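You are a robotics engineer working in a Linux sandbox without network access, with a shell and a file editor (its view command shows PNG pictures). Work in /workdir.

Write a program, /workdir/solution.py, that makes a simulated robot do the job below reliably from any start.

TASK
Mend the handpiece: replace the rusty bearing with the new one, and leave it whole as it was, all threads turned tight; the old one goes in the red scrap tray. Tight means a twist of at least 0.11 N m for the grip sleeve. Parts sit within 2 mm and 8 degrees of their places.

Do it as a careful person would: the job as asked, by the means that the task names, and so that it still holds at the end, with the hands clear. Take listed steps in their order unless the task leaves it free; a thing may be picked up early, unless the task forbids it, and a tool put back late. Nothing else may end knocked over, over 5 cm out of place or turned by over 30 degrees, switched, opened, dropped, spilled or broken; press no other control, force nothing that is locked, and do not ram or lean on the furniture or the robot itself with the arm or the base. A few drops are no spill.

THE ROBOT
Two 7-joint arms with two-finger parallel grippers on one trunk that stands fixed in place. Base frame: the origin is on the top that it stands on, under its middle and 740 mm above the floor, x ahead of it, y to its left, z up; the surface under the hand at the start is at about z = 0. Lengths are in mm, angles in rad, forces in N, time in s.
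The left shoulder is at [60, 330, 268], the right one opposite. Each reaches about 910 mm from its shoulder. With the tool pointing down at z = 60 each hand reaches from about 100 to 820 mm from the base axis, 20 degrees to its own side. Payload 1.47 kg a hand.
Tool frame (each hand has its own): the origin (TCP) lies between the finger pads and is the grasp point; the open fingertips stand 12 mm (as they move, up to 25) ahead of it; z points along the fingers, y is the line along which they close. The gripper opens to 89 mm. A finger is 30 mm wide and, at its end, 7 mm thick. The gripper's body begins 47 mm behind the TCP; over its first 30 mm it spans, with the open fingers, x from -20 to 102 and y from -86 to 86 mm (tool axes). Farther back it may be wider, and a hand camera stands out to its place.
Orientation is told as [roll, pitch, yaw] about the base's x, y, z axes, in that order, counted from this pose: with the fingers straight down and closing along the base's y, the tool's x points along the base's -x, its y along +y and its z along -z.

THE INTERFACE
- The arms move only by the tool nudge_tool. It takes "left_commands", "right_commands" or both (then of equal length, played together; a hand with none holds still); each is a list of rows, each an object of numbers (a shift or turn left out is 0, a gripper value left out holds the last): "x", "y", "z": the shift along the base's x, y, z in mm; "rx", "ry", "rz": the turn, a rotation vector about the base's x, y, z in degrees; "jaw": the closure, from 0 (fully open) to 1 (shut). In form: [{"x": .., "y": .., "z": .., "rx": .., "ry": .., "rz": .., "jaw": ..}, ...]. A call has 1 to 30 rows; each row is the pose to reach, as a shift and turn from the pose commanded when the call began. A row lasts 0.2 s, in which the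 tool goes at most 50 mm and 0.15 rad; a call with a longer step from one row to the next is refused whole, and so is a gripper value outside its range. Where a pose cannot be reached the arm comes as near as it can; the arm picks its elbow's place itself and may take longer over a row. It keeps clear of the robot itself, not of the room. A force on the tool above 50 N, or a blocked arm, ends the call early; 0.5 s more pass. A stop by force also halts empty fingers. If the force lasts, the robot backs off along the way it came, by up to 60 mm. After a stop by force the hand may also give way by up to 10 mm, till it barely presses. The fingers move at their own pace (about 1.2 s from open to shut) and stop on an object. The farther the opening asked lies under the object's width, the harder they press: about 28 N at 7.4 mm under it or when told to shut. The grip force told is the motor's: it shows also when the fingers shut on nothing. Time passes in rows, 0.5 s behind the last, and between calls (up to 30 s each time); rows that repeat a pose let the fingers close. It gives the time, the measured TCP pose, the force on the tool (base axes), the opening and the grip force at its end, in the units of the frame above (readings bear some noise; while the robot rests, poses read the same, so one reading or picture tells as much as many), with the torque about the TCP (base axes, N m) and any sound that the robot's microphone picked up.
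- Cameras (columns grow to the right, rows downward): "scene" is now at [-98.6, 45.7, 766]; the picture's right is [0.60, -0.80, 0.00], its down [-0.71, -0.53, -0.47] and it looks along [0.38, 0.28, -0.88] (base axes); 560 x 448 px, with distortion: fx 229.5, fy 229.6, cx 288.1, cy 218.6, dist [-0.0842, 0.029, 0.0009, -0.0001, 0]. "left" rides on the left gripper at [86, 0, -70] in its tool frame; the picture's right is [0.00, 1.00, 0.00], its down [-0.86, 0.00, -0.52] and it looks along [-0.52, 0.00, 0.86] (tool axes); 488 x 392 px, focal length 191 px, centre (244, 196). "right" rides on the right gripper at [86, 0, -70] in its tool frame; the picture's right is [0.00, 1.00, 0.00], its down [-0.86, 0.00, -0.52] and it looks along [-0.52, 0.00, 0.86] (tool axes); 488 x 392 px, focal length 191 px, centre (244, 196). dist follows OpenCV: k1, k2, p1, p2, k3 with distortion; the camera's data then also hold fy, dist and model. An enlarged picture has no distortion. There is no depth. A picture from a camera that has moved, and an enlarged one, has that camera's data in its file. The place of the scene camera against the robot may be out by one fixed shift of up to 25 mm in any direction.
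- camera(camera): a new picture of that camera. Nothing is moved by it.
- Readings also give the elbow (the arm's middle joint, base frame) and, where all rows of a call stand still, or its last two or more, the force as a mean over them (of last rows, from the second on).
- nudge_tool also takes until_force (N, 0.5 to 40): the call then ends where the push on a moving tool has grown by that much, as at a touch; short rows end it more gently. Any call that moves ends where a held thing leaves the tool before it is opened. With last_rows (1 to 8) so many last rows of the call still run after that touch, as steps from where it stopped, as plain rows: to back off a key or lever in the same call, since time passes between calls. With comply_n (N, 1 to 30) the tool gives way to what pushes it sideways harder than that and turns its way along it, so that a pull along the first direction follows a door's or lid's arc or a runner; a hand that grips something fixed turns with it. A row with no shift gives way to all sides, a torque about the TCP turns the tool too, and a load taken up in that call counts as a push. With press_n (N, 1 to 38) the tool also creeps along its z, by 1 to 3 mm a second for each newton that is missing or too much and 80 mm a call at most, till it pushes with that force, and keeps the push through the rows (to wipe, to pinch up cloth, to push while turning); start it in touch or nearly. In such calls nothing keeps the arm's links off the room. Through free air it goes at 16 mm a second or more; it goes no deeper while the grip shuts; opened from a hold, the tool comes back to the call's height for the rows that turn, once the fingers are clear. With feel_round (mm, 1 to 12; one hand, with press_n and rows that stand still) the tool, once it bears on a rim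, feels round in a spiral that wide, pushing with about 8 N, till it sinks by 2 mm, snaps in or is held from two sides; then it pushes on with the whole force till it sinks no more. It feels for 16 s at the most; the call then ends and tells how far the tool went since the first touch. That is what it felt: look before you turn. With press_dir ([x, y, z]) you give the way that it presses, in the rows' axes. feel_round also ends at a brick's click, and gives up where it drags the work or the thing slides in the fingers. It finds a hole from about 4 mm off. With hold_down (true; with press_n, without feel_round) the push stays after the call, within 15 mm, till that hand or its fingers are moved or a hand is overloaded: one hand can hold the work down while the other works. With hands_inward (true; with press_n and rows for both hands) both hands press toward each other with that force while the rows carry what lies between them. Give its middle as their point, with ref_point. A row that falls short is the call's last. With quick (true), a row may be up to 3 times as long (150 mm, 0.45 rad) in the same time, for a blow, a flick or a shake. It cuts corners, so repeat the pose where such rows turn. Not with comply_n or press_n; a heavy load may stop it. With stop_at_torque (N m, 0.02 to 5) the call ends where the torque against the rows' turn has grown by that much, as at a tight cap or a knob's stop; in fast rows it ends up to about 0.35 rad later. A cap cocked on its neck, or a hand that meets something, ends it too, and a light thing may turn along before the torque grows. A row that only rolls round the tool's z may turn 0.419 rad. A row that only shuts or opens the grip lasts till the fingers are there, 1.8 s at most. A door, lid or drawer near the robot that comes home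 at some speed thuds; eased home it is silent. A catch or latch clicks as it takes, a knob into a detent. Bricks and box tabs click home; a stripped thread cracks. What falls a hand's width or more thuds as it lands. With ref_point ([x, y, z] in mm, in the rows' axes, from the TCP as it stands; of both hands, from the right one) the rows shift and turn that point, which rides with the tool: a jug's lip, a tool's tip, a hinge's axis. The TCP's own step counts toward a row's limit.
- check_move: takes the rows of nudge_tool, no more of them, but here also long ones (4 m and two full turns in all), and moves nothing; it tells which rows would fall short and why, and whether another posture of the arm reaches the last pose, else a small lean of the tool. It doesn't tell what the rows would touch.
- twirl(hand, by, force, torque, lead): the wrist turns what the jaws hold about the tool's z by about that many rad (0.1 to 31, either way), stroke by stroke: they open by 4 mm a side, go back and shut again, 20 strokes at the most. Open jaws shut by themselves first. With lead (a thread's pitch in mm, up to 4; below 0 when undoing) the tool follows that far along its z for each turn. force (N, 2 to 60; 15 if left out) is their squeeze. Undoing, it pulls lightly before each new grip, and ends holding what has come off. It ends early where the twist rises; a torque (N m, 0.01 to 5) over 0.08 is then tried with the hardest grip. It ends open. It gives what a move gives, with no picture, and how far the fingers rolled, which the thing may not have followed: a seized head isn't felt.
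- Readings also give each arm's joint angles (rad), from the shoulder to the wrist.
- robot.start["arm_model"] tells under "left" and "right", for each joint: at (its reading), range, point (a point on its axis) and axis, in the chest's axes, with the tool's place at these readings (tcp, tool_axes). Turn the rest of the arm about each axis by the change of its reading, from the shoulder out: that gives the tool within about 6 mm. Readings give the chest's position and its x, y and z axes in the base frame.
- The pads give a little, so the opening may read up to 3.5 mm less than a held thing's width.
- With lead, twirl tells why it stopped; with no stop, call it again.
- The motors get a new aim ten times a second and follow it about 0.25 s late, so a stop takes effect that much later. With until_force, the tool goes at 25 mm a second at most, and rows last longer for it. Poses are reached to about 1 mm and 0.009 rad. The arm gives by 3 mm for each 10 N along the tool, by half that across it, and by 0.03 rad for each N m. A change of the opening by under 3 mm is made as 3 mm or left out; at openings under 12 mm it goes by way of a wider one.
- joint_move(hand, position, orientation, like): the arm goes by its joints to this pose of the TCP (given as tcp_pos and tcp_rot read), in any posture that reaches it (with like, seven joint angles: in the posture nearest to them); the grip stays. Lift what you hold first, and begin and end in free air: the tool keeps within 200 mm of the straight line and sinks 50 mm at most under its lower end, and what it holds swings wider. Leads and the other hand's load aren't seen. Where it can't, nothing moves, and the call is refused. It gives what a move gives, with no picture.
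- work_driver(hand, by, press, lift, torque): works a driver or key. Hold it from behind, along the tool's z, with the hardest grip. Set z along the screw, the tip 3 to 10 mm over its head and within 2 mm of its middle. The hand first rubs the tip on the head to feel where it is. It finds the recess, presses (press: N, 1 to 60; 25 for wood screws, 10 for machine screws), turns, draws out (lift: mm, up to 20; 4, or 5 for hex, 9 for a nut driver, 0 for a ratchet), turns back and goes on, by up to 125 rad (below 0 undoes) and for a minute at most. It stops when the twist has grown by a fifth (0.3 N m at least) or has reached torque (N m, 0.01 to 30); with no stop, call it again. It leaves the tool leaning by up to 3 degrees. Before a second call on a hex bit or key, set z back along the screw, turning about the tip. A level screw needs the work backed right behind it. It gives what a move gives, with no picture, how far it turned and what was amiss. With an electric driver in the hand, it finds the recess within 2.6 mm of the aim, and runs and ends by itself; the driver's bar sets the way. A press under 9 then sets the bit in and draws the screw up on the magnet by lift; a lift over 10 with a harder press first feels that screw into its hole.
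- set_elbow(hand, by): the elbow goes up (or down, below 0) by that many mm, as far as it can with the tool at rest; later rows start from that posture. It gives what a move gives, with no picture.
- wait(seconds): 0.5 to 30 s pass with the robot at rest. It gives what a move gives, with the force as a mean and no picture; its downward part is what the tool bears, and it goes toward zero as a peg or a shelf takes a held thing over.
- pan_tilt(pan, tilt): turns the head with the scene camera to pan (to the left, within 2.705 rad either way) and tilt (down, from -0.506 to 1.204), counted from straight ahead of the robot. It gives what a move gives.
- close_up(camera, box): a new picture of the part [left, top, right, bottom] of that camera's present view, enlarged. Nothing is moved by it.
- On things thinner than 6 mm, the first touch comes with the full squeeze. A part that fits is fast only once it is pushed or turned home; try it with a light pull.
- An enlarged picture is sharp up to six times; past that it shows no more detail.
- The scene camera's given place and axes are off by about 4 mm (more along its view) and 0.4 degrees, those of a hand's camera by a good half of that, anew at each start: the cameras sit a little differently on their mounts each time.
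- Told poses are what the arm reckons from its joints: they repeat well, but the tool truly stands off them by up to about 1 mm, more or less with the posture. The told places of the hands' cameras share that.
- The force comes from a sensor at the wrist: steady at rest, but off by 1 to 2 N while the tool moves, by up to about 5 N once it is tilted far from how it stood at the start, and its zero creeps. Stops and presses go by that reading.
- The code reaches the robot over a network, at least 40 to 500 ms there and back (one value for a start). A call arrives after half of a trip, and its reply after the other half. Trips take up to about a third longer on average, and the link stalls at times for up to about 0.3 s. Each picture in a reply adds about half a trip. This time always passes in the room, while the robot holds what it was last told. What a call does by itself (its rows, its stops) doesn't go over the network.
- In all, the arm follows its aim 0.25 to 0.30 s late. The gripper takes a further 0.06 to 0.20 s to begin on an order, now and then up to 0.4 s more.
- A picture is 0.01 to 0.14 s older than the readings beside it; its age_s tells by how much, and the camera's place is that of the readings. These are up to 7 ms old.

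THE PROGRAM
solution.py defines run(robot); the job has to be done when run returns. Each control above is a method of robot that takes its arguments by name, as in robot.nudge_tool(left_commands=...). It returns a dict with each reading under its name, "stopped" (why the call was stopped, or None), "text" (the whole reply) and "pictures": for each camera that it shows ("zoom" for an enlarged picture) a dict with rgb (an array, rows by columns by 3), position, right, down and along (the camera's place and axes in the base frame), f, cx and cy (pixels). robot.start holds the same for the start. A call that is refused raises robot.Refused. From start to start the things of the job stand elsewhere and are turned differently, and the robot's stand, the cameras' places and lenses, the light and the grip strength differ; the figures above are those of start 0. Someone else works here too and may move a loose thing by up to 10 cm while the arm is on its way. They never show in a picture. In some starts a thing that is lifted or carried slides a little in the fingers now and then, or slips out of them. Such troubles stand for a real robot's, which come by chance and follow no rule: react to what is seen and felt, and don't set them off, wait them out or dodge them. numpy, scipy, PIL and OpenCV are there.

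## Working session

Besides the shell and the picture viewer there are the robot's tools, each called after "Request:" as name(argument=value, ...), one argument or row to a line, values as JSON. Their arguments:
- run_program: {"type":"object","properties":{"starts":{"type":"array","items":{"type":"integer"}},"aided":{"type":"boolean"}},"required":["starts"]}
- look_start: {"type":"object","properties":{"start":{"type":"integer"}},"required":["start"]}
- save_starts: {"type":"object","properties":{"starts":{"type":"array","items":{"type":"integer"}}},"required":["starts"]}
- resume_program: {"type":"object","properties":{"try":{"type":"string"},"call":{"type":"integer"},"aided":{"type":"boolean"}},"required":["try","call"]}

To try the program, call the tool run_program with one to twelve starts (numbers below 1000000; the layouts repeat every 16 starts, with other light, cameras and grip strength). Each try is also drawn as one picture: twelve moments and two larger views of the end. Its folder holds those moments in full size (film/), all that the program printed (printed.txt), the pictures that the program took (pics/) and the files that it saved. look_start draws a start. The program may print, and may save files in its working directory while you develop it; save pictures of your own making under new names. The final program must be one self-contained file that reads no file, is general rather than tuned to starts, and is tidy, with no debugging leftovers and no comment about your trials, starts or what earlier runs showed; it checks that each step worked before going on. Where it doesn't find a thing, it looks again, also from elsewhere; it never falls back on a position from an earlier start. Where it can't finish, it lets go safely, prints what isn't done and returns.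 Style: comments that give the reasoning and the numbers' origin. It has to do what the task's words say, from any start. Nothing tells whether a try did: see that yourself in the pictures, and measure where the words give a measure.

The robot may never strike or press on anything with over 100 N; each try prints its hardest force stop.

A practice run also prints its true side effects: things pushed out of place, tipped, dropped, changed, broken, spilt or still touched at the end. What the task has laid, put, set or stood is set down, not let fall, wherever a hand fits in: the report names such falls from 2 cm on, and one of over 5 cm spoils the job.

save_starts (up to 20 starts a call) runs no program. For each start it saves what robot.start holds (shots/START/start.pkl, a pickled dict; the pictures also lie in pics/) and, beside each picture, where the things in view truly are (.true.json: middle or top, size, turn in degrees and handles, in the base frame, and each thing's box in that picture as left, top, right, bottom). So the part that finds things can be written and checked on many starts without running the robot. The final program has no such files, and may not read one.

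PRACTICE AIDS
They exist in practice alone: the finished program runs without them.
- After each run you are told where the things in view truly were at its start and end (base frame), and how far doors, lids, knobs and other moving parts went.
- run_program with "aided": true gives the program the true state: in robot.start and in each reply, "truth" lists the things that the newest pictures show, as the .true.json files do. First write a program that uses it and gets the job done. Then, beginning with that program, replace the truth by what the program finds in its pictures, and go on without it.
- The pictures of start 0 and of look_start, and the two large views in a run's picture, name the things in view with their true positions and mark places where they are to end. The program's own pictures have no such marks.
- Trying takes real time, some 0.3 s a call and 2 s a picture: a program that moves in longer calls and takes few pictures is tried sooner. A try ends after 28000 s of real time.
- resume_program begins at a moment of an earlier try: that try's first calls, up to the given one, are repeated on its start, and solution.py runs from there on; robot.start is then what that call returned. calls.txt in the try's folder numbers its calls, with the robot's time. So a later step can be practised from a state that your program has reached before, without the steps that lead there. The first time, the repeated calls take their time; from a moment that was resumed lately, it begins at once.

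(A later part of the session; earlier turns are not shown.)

View /workdir/pics/m.png

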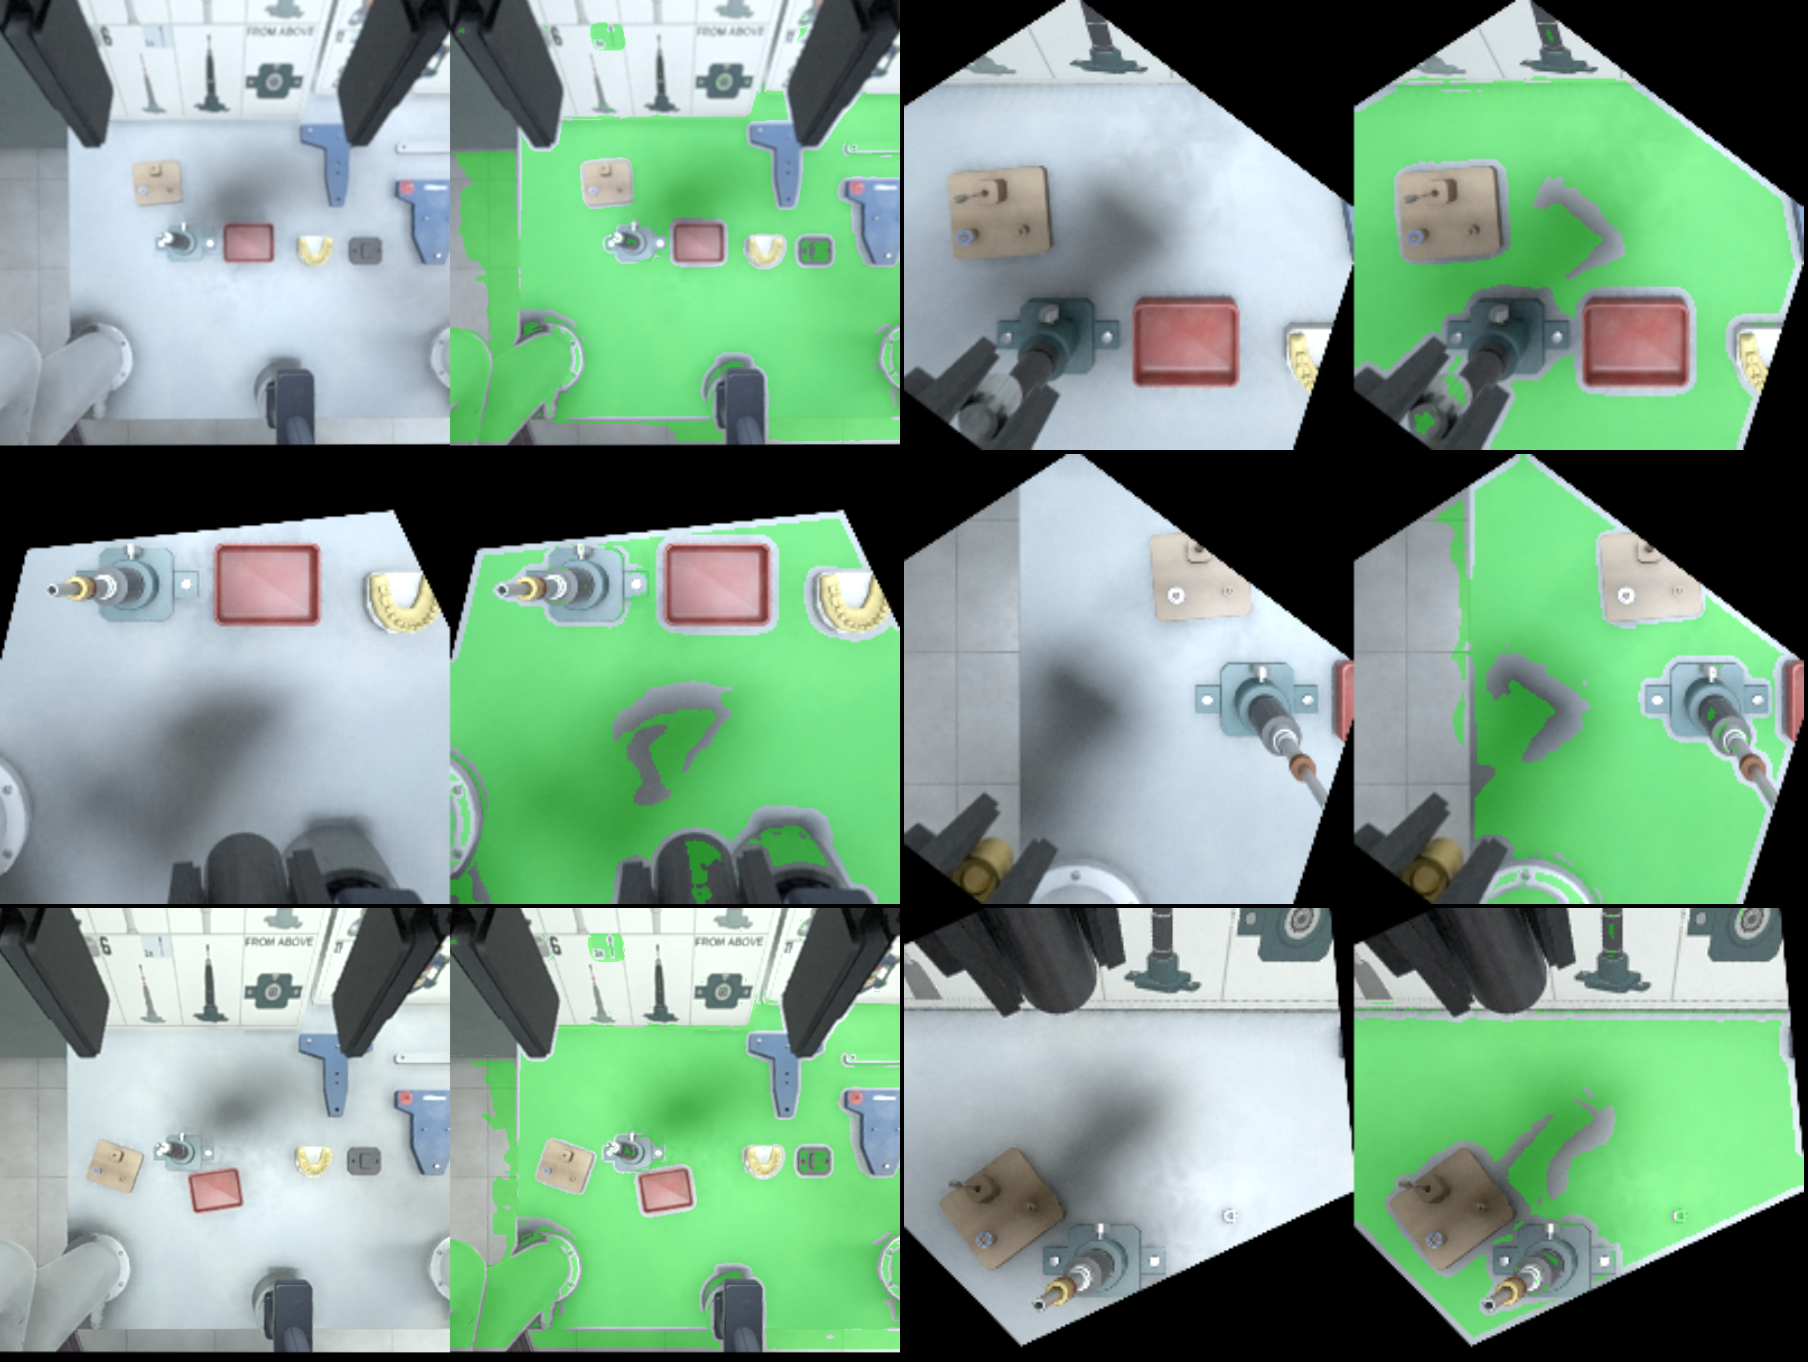

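```bash
cd /workdir && wc -l src/* && cat src/a_head.py src/b_shapes.py src/c_vision.py
```

```text
   46 src/a_head.py
   86 src/b_shapes.py
  198 src/c_vision.py
   48 src/d_plan.py
  146 src/e_arm.py
  199 src/f_job.py
  493 src/g_steps.py
    2 src/z_run.py
 1218 total
"""Replace the rusty bearing of a dental handpiece and put the handpiece together again.

Lengths are in mm, forces in N, angles in rad. Heights count from the bench top.
"""
import itertools
import math

import cv2
import numpy as np
from scipy.optimize import least_squares
from scipy.spatial.transform import Rotation

UP = np.array([0.0, 0.0, 1.0])
FINGERTIP = 25.0    # the fingertips stand this far ahead of the TCP at openings up to 26 mm


class Trouble(Exception):
    """A step could not be done."""


def turn(vector):
    """The rotation matrix of a rotation vector."""
    return Rotation.from_rotvec(vector).as_matrix()


def turn_vector(matrix):
    return Rotation.from_matrix(matrix).as_rotvec()


def wrap(angle):
    return (angle + math.pi) % (2 * math.pi) - math.pi


def unit(vectors):
    return vectors / np.linalg.norm(vectors, axis=-1, keepdims=True)


def at(place, height):
    return np.array([place[0], place[1], height], float)


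def apart(a, b):
    """The distance between two places, seen from above."""
    return math.hypot(a[0] - b[0], a[1] - b[1])


# ------------------------------------------------------------------------------------------------
# Shapes. Each gives the edges that an eye would see, as points and tangents in its own frame.
# The sizes are the parts' own, as measured in enlarged pictures.
# ------------------------------------------------------------------------------------------------

class Turned:
    """A part of revolution that stands on its origin."""

    def __init__(self, outline, bore, circles):
        self.z, self.r = np.array(outline, float).T      # (height, outer radius) from the foot up
        self.bore = bore                                 # radius of the hole through it
        self.circles = circles                           # (height, radius) of its sharp edges
        self.height, self.radius = self.z[-1], self.r.max()

    def above(self, height):
        """The part without what lies under a height."""
        outline = [(height, np.interp(height, self.z, self.r))] + [p for p in zip(self.z, self.r) if p[0] > height]
        return Turned(outline, self.bore, [circle for circle in self.circles if circle[0] >= height])

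    def edges(self, eye):
        points, tangents = [], []
        for z, r in self.circles:
            a = np.linspace(0, 2 * math.pi, int(12 + 8 * r), endpoint=False)
            points.append(np.c_[r * np.cos(a), r * np.sin(a), np.full_like(a, z)])
            tangents.append(np.c_[-np.sin(a), np.cos(a), 0 * a])
        # The outline against the background: where the line of sight grazes the surface.
        z = np.arange(self.z[0] + 0.4, self.height - 0.3, max(0.7, self.height / 45))
        r = np.interp(z, self.z, self.r)
        slope = (np.interp(z + 0.2, self.z, self.r) - np.interp(z - 0.2, self.z, self.r)) / 0.4
        cosine = (r + slope * (eye[2] - z)) / max(math.hypot(eye[0], eye[1]), 1e-3)
        z, r, slope, cosine = (v[np.abs(cosine) < 0.95] for v in (z, r, slope, cosine))
        for side in (-1, 1):
            a = math.atan2(eye[1], eye[0]) + side * np.arccos(cosine)
            points.append(np.c_[r * np.cos(a), r * np.sin(a), z])
            tangents.append(unit(np.c_[slope * np.cos(a), slope * np.sin(a), np.ones_like(a)]))
        return np.vstack(points), np.vstack(tangents)

    def contains(self, points):
        r = np.hypot(points[..., 0], points[..., 1])
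        outer = np.interp(points[..., 2], self.z, self.r, left=0, right=0)
        return (r < outer - 0.12) & (r > self.bore)


class Slab:
    """A block with cut corners that stands on its origin; only its upper rim shows well."""

    def __init__(self, length, width, height, corner):
        self.half, self.height, self.corner = np.array([length, width]) / 2, height, corner

    def edges(self, eye):
        (u, v), c = self.half, self.corner
        ring = np.array([(u, v - c), (u - c, v), (c - u, v), (-u, v - c),
                         (-u, c - v), (c - u, -v), (u - c, -v), (u, c - v)])
        points, tangents = [], []
        for a, b in zip(ring, np.roll(ring, -1, axis=0)):
            count = max(1, round(24 * np.linalg.norm(b - a) / (u + v)))
            for share in (np.arange(count) + 0.5) / count:
                points.append(at(a + share * (b - a), self.height))
                tangents.append(at(unit(b - a), 0))
        return np.array(points), np.array(tangents)

    def contains(self, points):
        flat = np.abs(points[..., :2])
        return ((flat < self.half - 0.2).all(-1) & (flat.sum(-1) < self.half.sum() - self.corner - 0.2)
                & (points[..., 2] > 0) & (points[..., 2] < self.height - 0.2))


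MOTOR = Turned([(50, 13), (86, 13), (86.01, 8.25), (92, 8.25), (92.01, 6.2), (97, 6.2), (97.01, 4.65),
                (124, 4.65)], 0, [(86, 13), (124, 4.65)])
SPINDLE = Turned([(124, 3), (160.5, 3), (161, 2.5)], 0, [(160.5, 3), (161, 2.5), (161, 1.9)])
RUSTY_RING = Turned([(0, 6.1), (0.4, 6.5), (4.6, 6.5), (5, 6.1)], 3.0, [(0.4, 6.5), (5, 6.15), (5, 3.3)])
SEALED_RING = Turned([(0, 6.1), (0.4, 6.5), (4.6, 6.5), (5, 6.1)], 3.0,
                     [(0.4, 6.5), (5, 6.15), (5, 5.55), (5, 4.2)])
BRASS_RING = Turned([(0, 5.6), (0.4, 6), (7.6, 6), (8, 5.6)], 3.1, [(0.4, 6), (7.6, 6), (8, 5.55), (8, 3.7)])
TUBE = Turned([(0, 12.3), (20, 12), (28, 11.5), (40, 10.75), (52, 9.5), (64, 7.0)], 3.2,
              [(0, 12.3), (64, 7.0), (64, 3.4)])
NOSE = Turned([(0, 6.4), (7.6, 6.4), (10, 5.0)], 3.1, [(0.2, 6.4), (10, 5.0), (10, 3.2)])
CUTTER = Turned([(0, 1.175), (39, 1.175), (41, 2.5), (44, 3.2), (47, 3.0), (50, 2.0), (52, 0.5)], 0,
                [(30, 1.175), (32, 1.175)])
PLATE = Slab(83.4, 75.4, 8, 4)
BLOCK = Slab(19.4, 19.4, 26, 3)
FUNNEL = Turned([(25.9, 0), (26, 0)], 0, [(26, 3.5)])
PEG = Turned([(8, 4.5), (18, 4.5), (18.01, 2.5), (23, 2.5)], 0, [(18, 4.5), (23, 2.5)])
TRAY = Slab(90, 70, 20, 3)


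# ------------------------------------------------------------------------------------------------
# Seeing: pictures, and shapes fitted to their edges.
# ------------------------------------------------------------------------------------------------

MOUNT_DOUBT = np.array([2.0] * 3 + [0.003] * 3)    # a hand camera sits about 2 mm and 0.25 degrees off


class View:
    """An enlarged picture of a hand camera, with the tool's pose and the camera's mounting error."""

    def __init__(self, picture, arm):
        self.rgb = np.asarray(picture['rgb'], np.float32)
        self.focal, self.centre = picture['f'], np.array([picture['cx'], picture['cy']]) - 0.5
        # The camera's pose is reckoned from the tool's, as it is the tool that must meet what is seen.
        self.tcp, self.tool, self.opening = arm.tcp, arm.tool, arm.opening
        self.lens, self.lens_axes = arm.lens, arm.lens_axes
        self.remount(arm.mount)
        # The square root evens out the grain between dark and bright places.
        self.tone = cv2.GaussianBlur(np.sqrt(self.rgb + 4), (0, 0), 1.0)
        gx, gy = (cv2.Sobel(self.tone, cv2.CV_32F, *order) / 8 for order in ((1, 0), (0, 1)))
        power = (gx * gx + gy * gy).sum(-1)
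        self.grain = math.sqrt(max(np.median(power), 1e-4))
        # Edge directions as doubled angles, so that dark-to-light and light-to-dark count alike,
        # and scaled by the contrast around, so that faint edges count nearly as much as bold ones.
        self.grainlines = (np.dstack([(gx * gx - gy * gy).sum(-1), 2 * (gx * gy).sum(-1)])
                           / (cv2.GaussianBlur(power, (0, 0), 2.5) + (2.5 * self.grain) ** 2)[..., None])

    def remount(self, mount):
        """Correct the told camera pose by a shift and a turn in the tool's axes."""
        self.eye = self.tcp + self.tool @ (self.lens + mount[:3])
        self.axes = self.tool @ turn(mount[3:]) @ self.lens_axes

    def project(self, points):
        local = (points - self.eye) @ self.axes
        return self.centre + self.focal * local[..., :2] / np.maximum(local[..., 2:], 1)

    def inside(self, pixels, margin=0):
        size = np.array(self.rgb.shape[1::-1])
        return ((pixels >= margin) & (pixels <= size - 1 - margin)).all(-1)

    def in_fingers(self, points):
        """Whether points lie in the fingers (30 wide, 9 thick at the tip, thicker behind) or their pads."""
        x, y, z = np.moveaxis((points - self.tcp) @ self.tool, -1, 0)
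        side = np.abs(y) - self.opening / 2
        return (np.abs(x) < 15) & (z < FINGERTIP) & (side > -0.4) & (side < 9 + 0.5 * (FINGERTIP - z))

    def outline(self, points, tangents):
        """The pixels of edge points and the normals of the edges there."""
        pixels = self.project(points)
        along = unit(self.project(points + 0.05 * tangents) - pixels + 1e-9)
        return pixels, np.c_[-along[:, 1], along[:, 0]]

    def snap(self, pixels, normals, reach):
        """How far along its normal the nearest clear edge lies from each pixel, and how clear it is."""
        steps = np.arange(-reach - 1.5, reach + 1.6, 0.5)
        along = np.c_[normals[:, 1], -normals[:, 0]]
        line = pixels[:, None] + steps[:, None] * normals[:, None]
        tone = sum(sample(self.tone, line + k * along[:, None]) for k in (-2, 0, 2)) / 3
        slope = np.linalg.norm(tone[:, 2:] - tone[:, :-2], axis=-1)
        middle = slope[:, 1:-1]
        peaks = middle * ((middle >= slope[:, :-2]) & (middle > slope[:, 2:]))
        best = np.argmax(peaks * np.exp(-(steps[2:-2] / reach) ** 2), axis=1)
        rows = np.arange(len(pixels))
        before, top, after = (slope[rows, best + k] for k in (0, 1, 2))
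        fine = np.clip((after - before) / np.maximum(2 * (2 * top - before - after), 1e-6), -0.5, 0.5)
        peak = peaks[rows, best]
        return steps[best + 2] + 0.5 * fine, peak ** 2 / (peak ** 2 + (2 * self.grain) ** 2)


def sample(image, pixels):
    pixels = pixels.astype(np.float32)
    return cv2.remap(image, pixels[..., 0], pixels[..., 1], cv2.INTER_LINEAR)


def doubled(normals):
    return np.c_[normals[:, 0] ** 2 - normals[:, 1] ** 2, 2 * normals[:, 0] * normals[:, 1]]


class Pose:
    """Where a thing stands and how it is turned; `match` tells how well it fitted a picture."""

    def __init__(self, origin, axes=None, match=0.0):
        self.origin = np.array(origin, float)
        self.axes = np.eye(3) if axes is None else axes
        self.match = match

    def __call__(self, points):
        return self.origin + np.asarray(points, float) @ self.axes.T

    def moved(self, step):
        """Shifted along and turned about its own axes."""
        return Pose(self(step[:3]), self.axes @ turn(step[3:]))

    def edges(self, pieces, view):
        """The edges of the pieces that show in the view, in the pieces' own frame."""
        eye = (view.eye - self.origin) @ self.axes
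        found = [(shape.edges(eye - offset), offset) for shape, offset in pieces]
        points = np.vstack([p + offset for (p, _), offset in found])
        tangents = np.vstack([t for (_, t), _ in found])
        rays = points + np.geomspace(0.3, 300, 110)[:, None, None] * unit(eye - points)
        hidden = [shape.contains(rays - offset) for shape, offset in pieces] + [view.in_fingers(self(rays))]
        shown = ~np.any(hidden, axis=(0, 1)) & view.inside(view.project(self(points)), 4)
        return points[shown], tangents[shown]

    def outline(self, edges, view):
        return view.outline(self(edges[0]), edges[1] @ self.axes.T)


def agreement(view, pieces, pose):
    """The share of the pieces' outline that runs along edges of the picture: 0 by chance, 1 at best."""
    pixels, normals = pose.outline(pose.edges(pieces, view), view)
    if len(pixels) < 20:
        return 0.0
    lines = sample(view.grainlines, pixels[None])[0]
    return float(np.clip((lines * doubled(normals)).sum(-1), -1, 1).mean())


def search(view, pieces, pose, span, keep=4):
    """The likeliest poses within +-span (shifts, turns) of a pose, by trying a lattice of them."""
    edges = pose.edges(pieces, view)
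    if len(edges[0]) < 20:
        return []
    edges = tuple(e[::1 + len(e) // 250] for e in edges)
    pixels = view.project(pose(edges[0]))
    # The lattice is as fine in pixels along each free direction, with about 8000 points at most.
    travel = np.array([np.linalg.norm(view.project(pose.moved(step)(edges[0])) - pixels, axis=1).mean()
                       for step in np.diag(span)])
    pitch = 2.0
    while np.prod(2 * np.ceil(travel / pitch - 1e-6) + 1) > 8000:
        pitch *= 1.15
    ticks = [np.linspace(-s, s, 2 * int(np.ceil(t / pitch - 1e-6)) + 1) for s, t in zip(span, travel)]
    shifts = np.array(list(itertools.product(*ticks[:3])))
    lines = cv2.GaussianBlur(view.grainlines, (0, 0), 0.5 * pitch)
    steps, scores = [], []
    for rotation in itertools.product(*ticks[3:]):
        turned = pose.moved(np.r_[0, 0, 0, rotation])
        normals = turned.outline(edges, view)[1]
        tried = view.project(turned(edges[0]) + (shifts @ pose.axes.T)[:, None])
        scores.append((sample(lines, tried) * doubled(normals)).sum((1, 2)))
        steps.append(np.c_[shifts, np.tile(rotation, (len(shifts), 1))])
    steps, scores = np.vstack(steps), np.concatenate(scores)
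    cells = steps * travel / np.maximum(span, 1e-9) / pitch
    found = []
    while len(found) < keep and np.isfinite(scores).any():
        best = np.argmax(scores)
        found.append((pose.moved(steps[best]), pitch))
        scores[np.abs(cells - cells[best]).max(1) < 2.5] = -np.inf
    return found


def refine(views, pieces, pose, sigma, reach, mount=None):
    """Draw a pose onto the edges near its outline; sigma is its doubt (0 holds a direction fixed).

    Given a guess at the camera's mounting error, that is solved for too and returned with the pose.
    """
    sigma = np.r_[sigma, MOUNT_DOUBT * (mount is not None)]
    free = sigma > 0
    state = np.zeros(12)

    def apply(values):
        state[free] = values * sigma[free]
        if mount is not None:
            for view in views:
                view.remount(state[6:])
        return pose.moved(state[:6])

    def misfit(values):
        now = apply(values)
        gaps = [((view.project(now(points)) - goals) * normals).sum(1) * weights
                for view, points, goals, normals, weights in pairs]
        return np.r_[np.concatenate(gaps), values]

    values = np.r_[np.zeros(6), np.zeros(6) if mount is None else mount / MOUNT_DOUBT][free]
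    for window in (reach, max(reach / 2, 2.5), 2.5, 2.0, 2.0):
        now, pairs = apply(values), []
        for view in views:
            edges = now.edges(pieces, view)
            if len(edges[0]) >= 20:
                pixels, normals = now.outline(edges, view)
                gap, clear = view.snap(pixels, normals, window)
                # Far edges are likely other things' edges. Neighbouring points err alike, so each
                # counts as good to only about 3 px.
                weights = clear / np.hypot(1, 2 * gap / window) / 3
                pairs.append((view, edges[0], pixels + gap[:, None] * normals, normals, weights))
        if pairs:
            values = least_squares(misfit, values, method='lm', max_nfev=40).x
    result = apply(values)
    result.match = float(np.mean([agreement(view, pieces, result) for view in views]))
    return result, state[6:]


def fit(view, pieces, pose, span):
    """The pose within +-span (shifts, turns) at which the pieces fit the view best."""
    span = np.array(span, float)
    fits = [refine([view], pieces, start, span, 1.5 * pitch)[0] for start, pitch in search(view, pieces, pose, span)]
    return max(fits, key=lambda found: found.match, default=Pose(pose.origin, pose.axes))
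```

```bash
cd /workdir && cat src/d_plan.py src/e_arm.py
```

```text
class Plan:
    """A view laid out flat as a plan of the bench, 2 mm a cell, in colours relative to the bench's grey."""

    CELL = 2.0
    # Hue (the angle in the plane of log R/G and log B/G), least strength of colour, length, width.
    LOOKS = {'holder': (math.radians(180), 0.10, 60, 60),
             'board': (math.radians(-52), 0.25, 84, 76),
             'tray': (math.radians(0), 0.45, 90, 70)}

    def __init__(self, view, centre, half, height=8):
        ticks = np.arange(-half, half + 1, self.CELL)
        self.places = np.dstack(np.meshgrid(centre[0] + ticks, centre[1] + ticks, indexing='ij'))
        pixels = view.project(np.dstack([self.places, np.full(self.places.shape[:2], height)]))
        self.seen = view.inside(pixels)
        logs = np.log(cv2.GaussianBlur(sample(view.rgb, pixels), (0, 0), 1.0) + 4)
        self.light = logs.mean(-1)
        # The bench is the brightest large thing in view, so the brighter cells give its grey.
        bright = self.seen & (self.light >= np.percentile(self.light[self.seen], 55))
        colour = logs[..., [0, 2]] - logs[..., 1:2]
        colour -= np.median(colour[bright], axis=0)
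        self.light -= np.median(self.light[bright])
        self.hue, self.strength = np.arctan2(colour[..., 1], colour[..., 0]), np.linalg.norm(colour, axis=-1)
        self.tint = np.linalg.norm(cv2.GaussianBlur(colour, (0, 0), 2.5), axis=-1)

    def find(self, name, count=1):
        """The best places for a rectangle of the thing's colour and size with other colours around it."""
        hue, strength, length, width = self.LOOKS[name]
        like = (np.exp(-(wrap(self.hue - hue) / 0.35) ** 2) * np.minimum(self.strength / strength, 1) ** 2
                * self.seen * (self.light > -2.2)).astype(np.float32)
        x, y = np.meshgrid(*[np.arange(-36, 37) * self.CELL] * 2, indexing='ij')
        yaws, scores = np.radians(np.arange(0, 180, 7.5)), []
        for c, s in zip(np.cos(yaws), np.sin(yaws)):
            outside = np.maximum(np.abs(c * x + s * y) - length / 2, np.abs(c * y - s * x) - width / 2)
            body, rim = outside < 0, (outside > 2) & (outside < 14)
            scores.append(cv2.filter2D(like, -1, body / body.sum() - rim / rim.sum(), borderType=cv2.BORDER_CONSTANT))
        score, yaw, found = np.max(scores, axis=0), yaws[np.argmax(scores, axis=0)], []
        for _ in range(count):
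            cell = np.unravel_index(score.argmax(), score.shape)
            found.append(Pose(at(self.places[cell], 0), turn(yaw[cell] * UP), float(score[cell])))
            score[np.linalg.norm(self.places - self.places[cell], axis=-1) < length] = -1
        return found

    def bare(self):
        """The cells that show bare bench: grey, not black and without edges. Shadows here are soft."""
        slope = np.hypot(*np.gradient(cv2.GaussianBlur(self.light, (0, 0), 1.0))) / self.CELL
        return self.seen & (self.tint < 0.05) & (self.light > -1.4) & (slope < 0.018)


# ------------------------------------------------------------------------------------------------
# Moving: one arm, with its hand and its camera.
# ------------------------------------------------------------------------------------------------

TOOL_DOWN = np.diag([-1.0, 1.0, -1.0])    # the tool's axes at roll, pitch and yaw 0
FULL_OPENING = 88.7


def facing(bearing):
    """The tool's axes with the fingers straight down and the camera's side toward a bearing."""
    return turn((bearing - math.pi) * UP) @ TOOL_DOWN


class Arm:
    def __init__(self, robot, side):
        self.robot, self.side = robot, side
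        self.sign = 1 if side == 'left' else -1
        self.shoulder = np.array(robot.start['arm_model'][side]['point'][0]) + robot.start['chest position']
        self.mount = np.zeros(6)    # the camera's mounting error: shift and turn in the tool's axes
        self.read(robot.start)
        self.forget_aim()
        picture = robot.start['pictures'][side]
        self.frame, self.focal = np.array(np.shape(picture['rgb'])[1::-1], float), picture['f']
        self.lens = (picture['position'] - self.tcp) @ self.tool
        self.lens_axes = self.tool.T @ np.array([picture['right'], picture['down'], picture['along']]).T

    def read(self, reply):
        self.reply = reply
        self.tcp = np.array(reply[self.side + '_tcp_pos'], float)
        self.tool = Rotation.from_euler('xyz', reply[self.side + '_tcp_rot']).as_matrix() @ TOOL_DOWN
        self.force = np.array(reply[self.side + '_force'], float)
        self.opening = reply[self.side + '_opening']
        self.joints = reply[self.side + '_joint angles']
        self.twist = reply[self.side + '_wrist_torque'][2]
        self.still = False
        return reply

    def heard(self, sound):
        return sound in str(self.reply.get('heard'))

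    def forget_aim(self):
        """Rows count from the commanded pose, which is not told; start again from the reading."""
        self.aim, self.aim_tool, self.trust = self.tcp.copy(), self.tool.copy(), 1

    def do(self, control, **arguments):
        """Call one of the robot's own routines for this hand."""
        reply = self.read(getattr(self.robot, control)(hand=self.side, **arguments))
        self.forget_aim()
        return reply

    def play(self, poses, opening=None, loaded=False, **options):
        """Go through poses [(place, axes), ...], one a row. Returns whether the last was reached."""
        rows = []
        for place, tool in poses:
            numbers = np.r_[place - self.aim, np.degrees(turn_vector(tool @ self.aim_tool.T))]
            rows.append(dict(zip(('x', 'y', 'z', 'rx', 'ry', 'rz'), numbers.tolist())))
            if opening is not None:
                rows[-1]['jaw'] = min(max(1 - opening / FULL_OPENING, 0.0), 1.0)
        reply = self.read(self.robot.nudge_tool(**{self.side + '_commands': rows}, **options))
        if reply['stopped'] or 'out of reach' in reply['text'] or 'press_n' in options:
            self.forget_aim()
            return False
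        self.aim, self.aim_tool = np.array(poses[-1][0], float), poses[-1][1]
        self.still = len(rows) > 1 and rows[-1] == rows[-2]
        if not loaded:
            # The joints land up to 0.4 mm off their aim, differently each time: average that out.
            # More than that in free air means that the aim was lost track of.
            self.trust = min(self.trust + 1, 5) if np.linalg.norm(self.tcp - self.aim) < 0.9 else 1
            self.aim += (self.tcp - self.aim) / self.trust
            self.aim_tool = turn(turn_vector(self.tool @ self.aim_tool.T) / self.trust) @ self.aim_tool
        return True

    def move(self, place, tool=None, step=30.0, rest=0, **options):
        """Go straight to a pose, `step` mm a row, and stay for `rest` rows. Returns whether it got there."""
        tool = self.aim_tool if tool is None else tool
        while True:
            shift, twist = place - self.aim, turn_vector(tool @ self.aim_tool.T)
            count = math.ceil(max(np.linalg.norm(shift) / step, np.linalg.norm(twist) / 0.14, 1))
            shares = np.arange(1, min(count, 30 - rest) + 1) / count
            poses = [(self.aim + share * shift, turn(share * twist) @ self.aim_tool) for share in shares]
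            reached = self.play(poses + poses[-1:] * rest, **options)
            if not reached or len(poses) == count:
                return reached

    def settle(self, place, tool=None, **options):
        """Go to a pose in free air, again if need be, till the reading agrees with it."""
        for _ in range(4):
            if not self.move(place, tool, rest=1, **options):
                return False
            if np.linalg.norm(self.tcp - place) < 0.45:
                break
        return True

    def polar(self, place):
        """The azimuth and the distance of a place from the shoulder."""
        return math.atan2(place[1] - self.shoulder[1], place[0] - self.shoulder[0]), apart(place, self.shoulder)

    def bearing(self):
        return math.atan2(self.aim_tool[1, 0], self.aim_tool[0, 0])

    def swing(self, place, bearing, **options):
        """Go to an upright pose on an arc about the shoulder. So the hand never nears the arm's own
        base, and the wrist never rolls through its end stop, where the camera faces the shoulder."""
        def state(point, toward):
            azimuth, distance = self.polar(point)
            return np.array([azimuth, distance, point[2], wrap(toward - azimuth)])

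        start, end = state(self.aim, self.bearing()), state(place, bearing)
        start[3] = self.sign * self.joints[6] + wrap(start[3] - self.sign * self.joints[6])
        change = end - start
        length = np.linalg.norm([change[0] * max(start[1], end[1]), change[1], change[2]])
        count = math.ceil(max(length / 35, abs(change[0] + change[3]) / 0.13, 1))
        poses = []
        for share in np.arange(1, count + 1) / count:
            azimuth, distance, height, roll = start + share * change
            flat = self.shoulder[:2] + distance * np.array([math.cos(azimuth), math.sin(azimuth)])
            poses.append((at(flat, height), facing(azimuth + roll)))
        return all(self.play(poses[k:k + 30], **options) for k in range(0, count, 30))

    def jump(self, place, bearing, lean=0.0):
        """Go by the joints to a pose high up, into the plain posture with the elbow on top."""
        azimuth = self.polar(place)[0]
        tool = facing(bearing) @ turn([0, lean, 0])
        self.do('joint_move', position=[float(v) for v in place],
                orientation=Rotation.from_matrix(tool @ TOOL_DOWN).as_euler('xyz').tolist(),
                like=[-self.sign * azimuth, 0, 0, 1.5, 0, 1.6, self.sign * wrap(bearing - azimuth)])

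    def fingers(self, opening):
        self.play([(self.aim, self.aim_tool)], opening, loaded=True)
        self.still = True

    def look(self, point=None, radius=None):
        """A picture of what lies within a radius of a point, or of all that the camera sees."""
        if not self.still:
            self.move(self.aim, rest=1, loaded=True)    # the arm takes a moment to come to rest
        low, high = np.zeros(2), self.frame
        if point is not None:
            x, y, depth = ((point - self.tcp) @ self.tool - self.lens - self.mount[:3]) @ self.lens_axes
            scale = self.focal / max(depth, 20)
            half = self.frame * np.clip(scale * radius / self.frame[1], 1 / 12, 1 / 2)    # sharp up to 6 times
            low = np.clip(self.frame / 2 + scale * np.array([x, y]) - half, 0, self.frame - 2 * half)
            high = np.minimum(low + 2 * half, self.frame)
        picture = self.robot.close_up(camera=self.side, box=np.r_[low, high].tolist())['pictures']['zoom']
        return View(picture, self)
```

```bash
cd /workdir && cat src/f_job.py
```

```text
# ------------------------------------------------------------------------------------------------
# The job.
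# ------------------------------------------------------------------------------------------------

class Part:
    def __init__(self, name, shape, seat, lead, width, rests=0):
        self.name, self.shape = name, shape
        self.seat = seat      # the height of its foot on the handpiece
        self.lead = lead      # how far its foot stands ahead of the TCP when it is held
        self.width = width    # the opening that the fingers read on it
        self.rests = rests    # how far above its seat it stays till it is screwed or pressed home


# Each lead keeps the pads on the part alone and the fingertips off what lies under it.
BUR = Part('bur', CUTTER, 143, 60, 5.0)
CAP = Part('dust cap', NOSE, 151, 25.5, 12.6, 1)
SLEEVE = Part('grip sleeve', TUBE, 86, 36, 23.2, 3)
COLLAR = Part('collar', BRASS_RING, 129, 26.5, 11.5)
OLD = Part('rusty bearing', RUSTY_RING, 124, 19, 12.5)
NEW = Part('new bearing', SEALED_RING, 124, 19, 12.7)

SPINDLE_TOP = 161.0
BEARING_PEG, SPARE_PEG, BUR_BLOCK = np.array([[-22.0, -16, 0], [22, -16, 0], [0, 20, 0]])   # on the board
PEG_SHOULDER, BLOCK_TOP, BLOCK_FLOOR, TRAY_FLOOR = 18.0, 26.0, 10.0, 4.0
BOARD = [(PLATE, np.zeros(3)), (BLOCK, BUR_BLOCK), (FUNNEL, BUR_BLOCK), (PEG, SPARE_PEG), (PEG, BEARING_PEG)]
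UPRIGHT = np.diag([1.0, -1.0, -1.0])    # from the tool's axes to those of a part held upright
TRAVEL = 238.0    # TCP height: the fingertips clear the bur, and a held bur the spindle, by 17 mm
STROKE = 2.9      # the wrist's turn in one stroke on the sleeve

# The hand as boxes in the tool's frame: x from, x to, half width, and how far above the TCP it begins.
HAND = [(-15, 15, 30, -FINGERTIP), (-15, 15, 42, -5), (-12, 12, 68, 8), (-40, 40, 53, 47), (0, 113, 20, 60)]


def alone(shape):
    return [(shape, np.zeros(3))]


class Job:
    def __init__(self, robot):
        self.robot = robot
        self.arms = [Arm(robot, 'left'), Arm(robot, 'right')]
        self.arm = None                 # the arm at work; the other one waits out of the way
        self.axis = None                # where the handpiece stands
        self.axis_for = {}              # the same as each arm reckons it, once its camera is measured
        self.board = self.tray = self.plan = None
        self.mounted = [OLD, COLLAR, SLEEVE, CAP, BUR]
        self.parked = {}                # part: (place, bearing of the hand that set it down)
        self.held = None
        self.work_bearing = 0.0         # the hand's bearing at the handpiece
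        self.unloaded = np.zeros(3)     # the force reading with nothing touched
        self.in_hand = None             # the held part's pose in the tool's frame

    # ---- arms and room ----

    def rest(self, arm):
        """Put an arm high up at its own side."""
        azimuth = arm.sign * math.radians(80)
        arm.jump(at(arm.shoulder + 380 * np.array([math.cos(azimuth), math.sin(azimuth), 0]), 450), azimuth)

    def rise(self, height=TRAVEL):
        if self.arm.aim[2] < height - 1:
            self.arm.move(at(self.arm.aim, height))

    def use(self, arm, place, lean=0.0, bearing=None):
        """Bring an arm high over a place, after sending the other away."""
        if self.arm:
            self.rise()
            azimuth, distance = self.arm.polar(self.arm.aim)
            inward = self.arm.shoulder + min(distance, 560) * np.array([math.cos(azimuth), math.sin(azimuth), 0])
            self.arm.move(at(inward, 400))
        if arm is not self.arm:
            self.rest(self.arms[1 - self.arms.index(arm)])
        self.arm = arm
        arm.jump(at(place, 400), arm.polar(place)[0] if bearing is None else bearing, lean)

    def strain(self, arm, place):
        """How far a place lies outside the ring in which the arm works with its fingers down."""
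        distance = arm.polar(place)[1]
        nearest = np.interp(place[2], [30, 120], [195, 160])
        return max(nearest - distance, distance - 680, 0)

    def choose_arm(self, *places):
        """Work with an arm that reaches the places: the nearer one, which is stiffer and lands better."""
        arm = min(self.arms, key=lambda a: (sum(self.strain(a, p) for p in places), a.polar(self.axis)[1]))
        if arm is not self.arm or arm not in self.axis_for:
            self.use(arm, self.axis)
        if arm not in self.axis_for:
            self.measure_camera()
        self.axis = at(self.axis_for[arm](SPINDLE_TOP * UP), 0)
        self.work_bearing = self.best_bearing(at(self.axis, 120))

    def obstacles(self, place):
        """What stands about, as upright cylinders (place, radius, height), save what is at the place."""
        things = [(self.axis, 48, 12), (self.axis, 22, 55), (self.axis, 13, 150), (self.axis, 7, 195),
                  (np.zeros(2), 60, 900)] + [(arm.shoulder, 65, 900) for arm in self.arms]
        things += [(spot, part.shape.radius, spot[2] + part.shape.height) for part, (spot, _) in self.parked.items()]
        things += [(self.board(BUR_BLOCK), 14, BLOCK_TOP)]
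        return [thing for thing in things if apart(thing[0], place) > 12]

    def room(self, place, bearing):
        """The least gap between the hand, with its TCP at a place, and the things around."""
        gaps, tool = [], facing(bearing)
        for centre, radius, height in self.obstacles(place):
            x, y, _ = (at(centre, place[2]) - place) @ tool
            gaps += [math.hypot(max(back - x, x - front, 0), max(abs(y) - side, 0)) - radius
                     for back, front, side, above in HAND if place[2] + above < height + 8]
        return min(gaps)

    def best_bearing(self, place, liked=None):
        """The hand's bearing with most room at a place; beyond 30 mm of room, the one nearest to `liked`."""
        azimuth = self.arm.polar(place)[0]
        liked = 0 if liked is None else wrap(liked - azimuth)
        rolls = np.r_[np.clip(liked, -2.3, 2.3), np.linspace(-2.3, 2.3, 47)]
        return azimuth + max(rolls, key=lambda r: min(self.room(place, azimuth + r), 30) - 2 * abs(r - liked))

    def travel(self, place, bearing):
        """Go over everything to above a place."""
        self.rise()
        if not self.arm.swing(at(place, TRAVEL), bearing):
            raise Trouble('the arm did not get to %s' % np.round(place[:2]))

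    # ---- finding things ----

    def handpiece(self):
        return ([(MOTOR, np.zeros(3)), (SPINDLE, np.zeros(3))]
                + [(part.shape, part.seat * UP) for part in self.mounted])

    def survey(self):
        """Look over the bench from one place after another till all three things are found."""
        left, right = self.arms
        for arm, place, bearing in ((right, (300, 100), 180), (left, (330, 420), 150), (left, (260, 130), -140),
                                    (right, (330, -150), 140), (right, (330, -420), -150), (left, (200, 600), 170)):
            # Leaning by 0.35 rad, the camera looks almost straight down.
            self.use(arm, place, 0.35, math.radians(bearing))
            plan = Plan(arm.look(), place, 400)
            # A leaflet shows the holder too, so a teal patch counts only if a handpiece stands on it.
            for patch in plan.find('holder', 3) if self.axis is None else []:
                if patch.match > 0.15:
                    found = fit(arm.look(at(patch.origin, 110), 110), self.handpiece(), Pose(patch.origin), [16, 16, 0, 0, 0, 0])
                    LOG('holder', patch.origin, patch.match, found.origin, found.match)
                    if found.match > 0.3:
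                        self.axis = found.origin
                        break
            for name in ('board', 'tray'):
                found, known = plan.find(name)[0], getattr(self, name)
                LOG(name, found.origin, found.match)
                if found.match > 0.55 and (known is None or found.match > known.match):
                    setattr(self, name, found)
            if self.axis is not None and apart(self.axis, place) < 220 and self.plan is None:
                self.plan = plan
            if self.axis is not None and self.board and self.tray and self.plan:
                self.board = self.fit_board(self.board)
                return
        raise Trouble('the handpiece, the parts board and the scrap tray were not all found')

    def fit_board(self, rough):
        """The board's exact pose. Its outline is nearly square, so all four quarter turns are tried."""
        view = self.arm.look(at(rough.origin, 10), 70)
        pieces = BOARD + ([] if NEW in self.mounted else [(SEALED_RING, BEARING_PEG + PEG_SHOULDER * UP)])
        fits = [fit(view, pieces, rough.moved(np.r_[0, 0, 0, k * math.pi / 2 * UP]), [10, 10, 0, 0, 0, 0.2]) for k in range(4)]
        LOG('board fits', np.array([f.match for f in fits]))
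        return max(fits, key=lambda found: found.match)

    def measure_camera(self):
        """Find the camera's mounting error and the handpiece's axis together, from views all round.

        Rolling the wrist swings the error about while the handpiece stays, which tells them apart.
        """
        arm, views = self.arm, []
        azimuth = arm.polar(self.axis)[0]
        arm.swing(at(self.axis, 260), azimuth - 2.0)
        arm.fingers(70)
        pose = fit(arm.look(at(self.axis, 130), 60), self.handpiece(), Pose(self.axis), [12, 12, 0, 0, 0, 0])
        LOG('first', pose.origin, pose.match)
        if pose.match < 0.25:
            raise Trouble('the handpiece is not where it was seen')
        for roll, height in ((-2.0, 205), (-1.2, 165), (-0.4, 240), (0.4, 205), (1.2, 165), (2.0, 240)):
            arm.swing(at(pose.origin, height), azimuth + roll)
            views.append(arm.look(at(pose.origin, 160), 30 if height > 200 else 42))
        # Each view's own fit gives a start; the mounting error makes them differ by a few mm.
        fits = [fit(view, self.handpiece(), pose, [6, 6, 0, 0, 0, 0]) for view in views]
        LOG('fits', np.array([np.r_[f.origin[:2], f.match] for f in fits]))

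        def scatter(values):
            for view in views:
                view.remount(np.r_[values[2:], 0, 0, 0])
            return np.r_[np.concatenate([view.project(at(values, SPINDLE_TOP)) - pixel
                                         for view, pixel in zip(views, pixels)]), values[2:] / 2]

        pixels = [view.project(found(SPINDLE_TOP * UP)) for view, found in zip(views, fits)]
        rough = least_squares(scatter, np.r_[pose.origin[:2], 0, 0, 0], loss='soft_l1').x
        pose, arm.mount = refine(views, self.handpiece(), Pose(at(rough, 0)), [1, 1, 0.5, 0.002, 0.002, 0], 5,
                                 np.r_[rough[2:], 0, 0, 0])
        LOG('mount', rough, pose.origin, 1000 * pose.axes[:2, 2], pose.match, arm.mount[:3], 1000 * arm.mount[3:])
        if pose.match < 0.3:
            raise Trouble('the camera could not be measured against the handpiece')
        self.axis_for[arm] = pose
```

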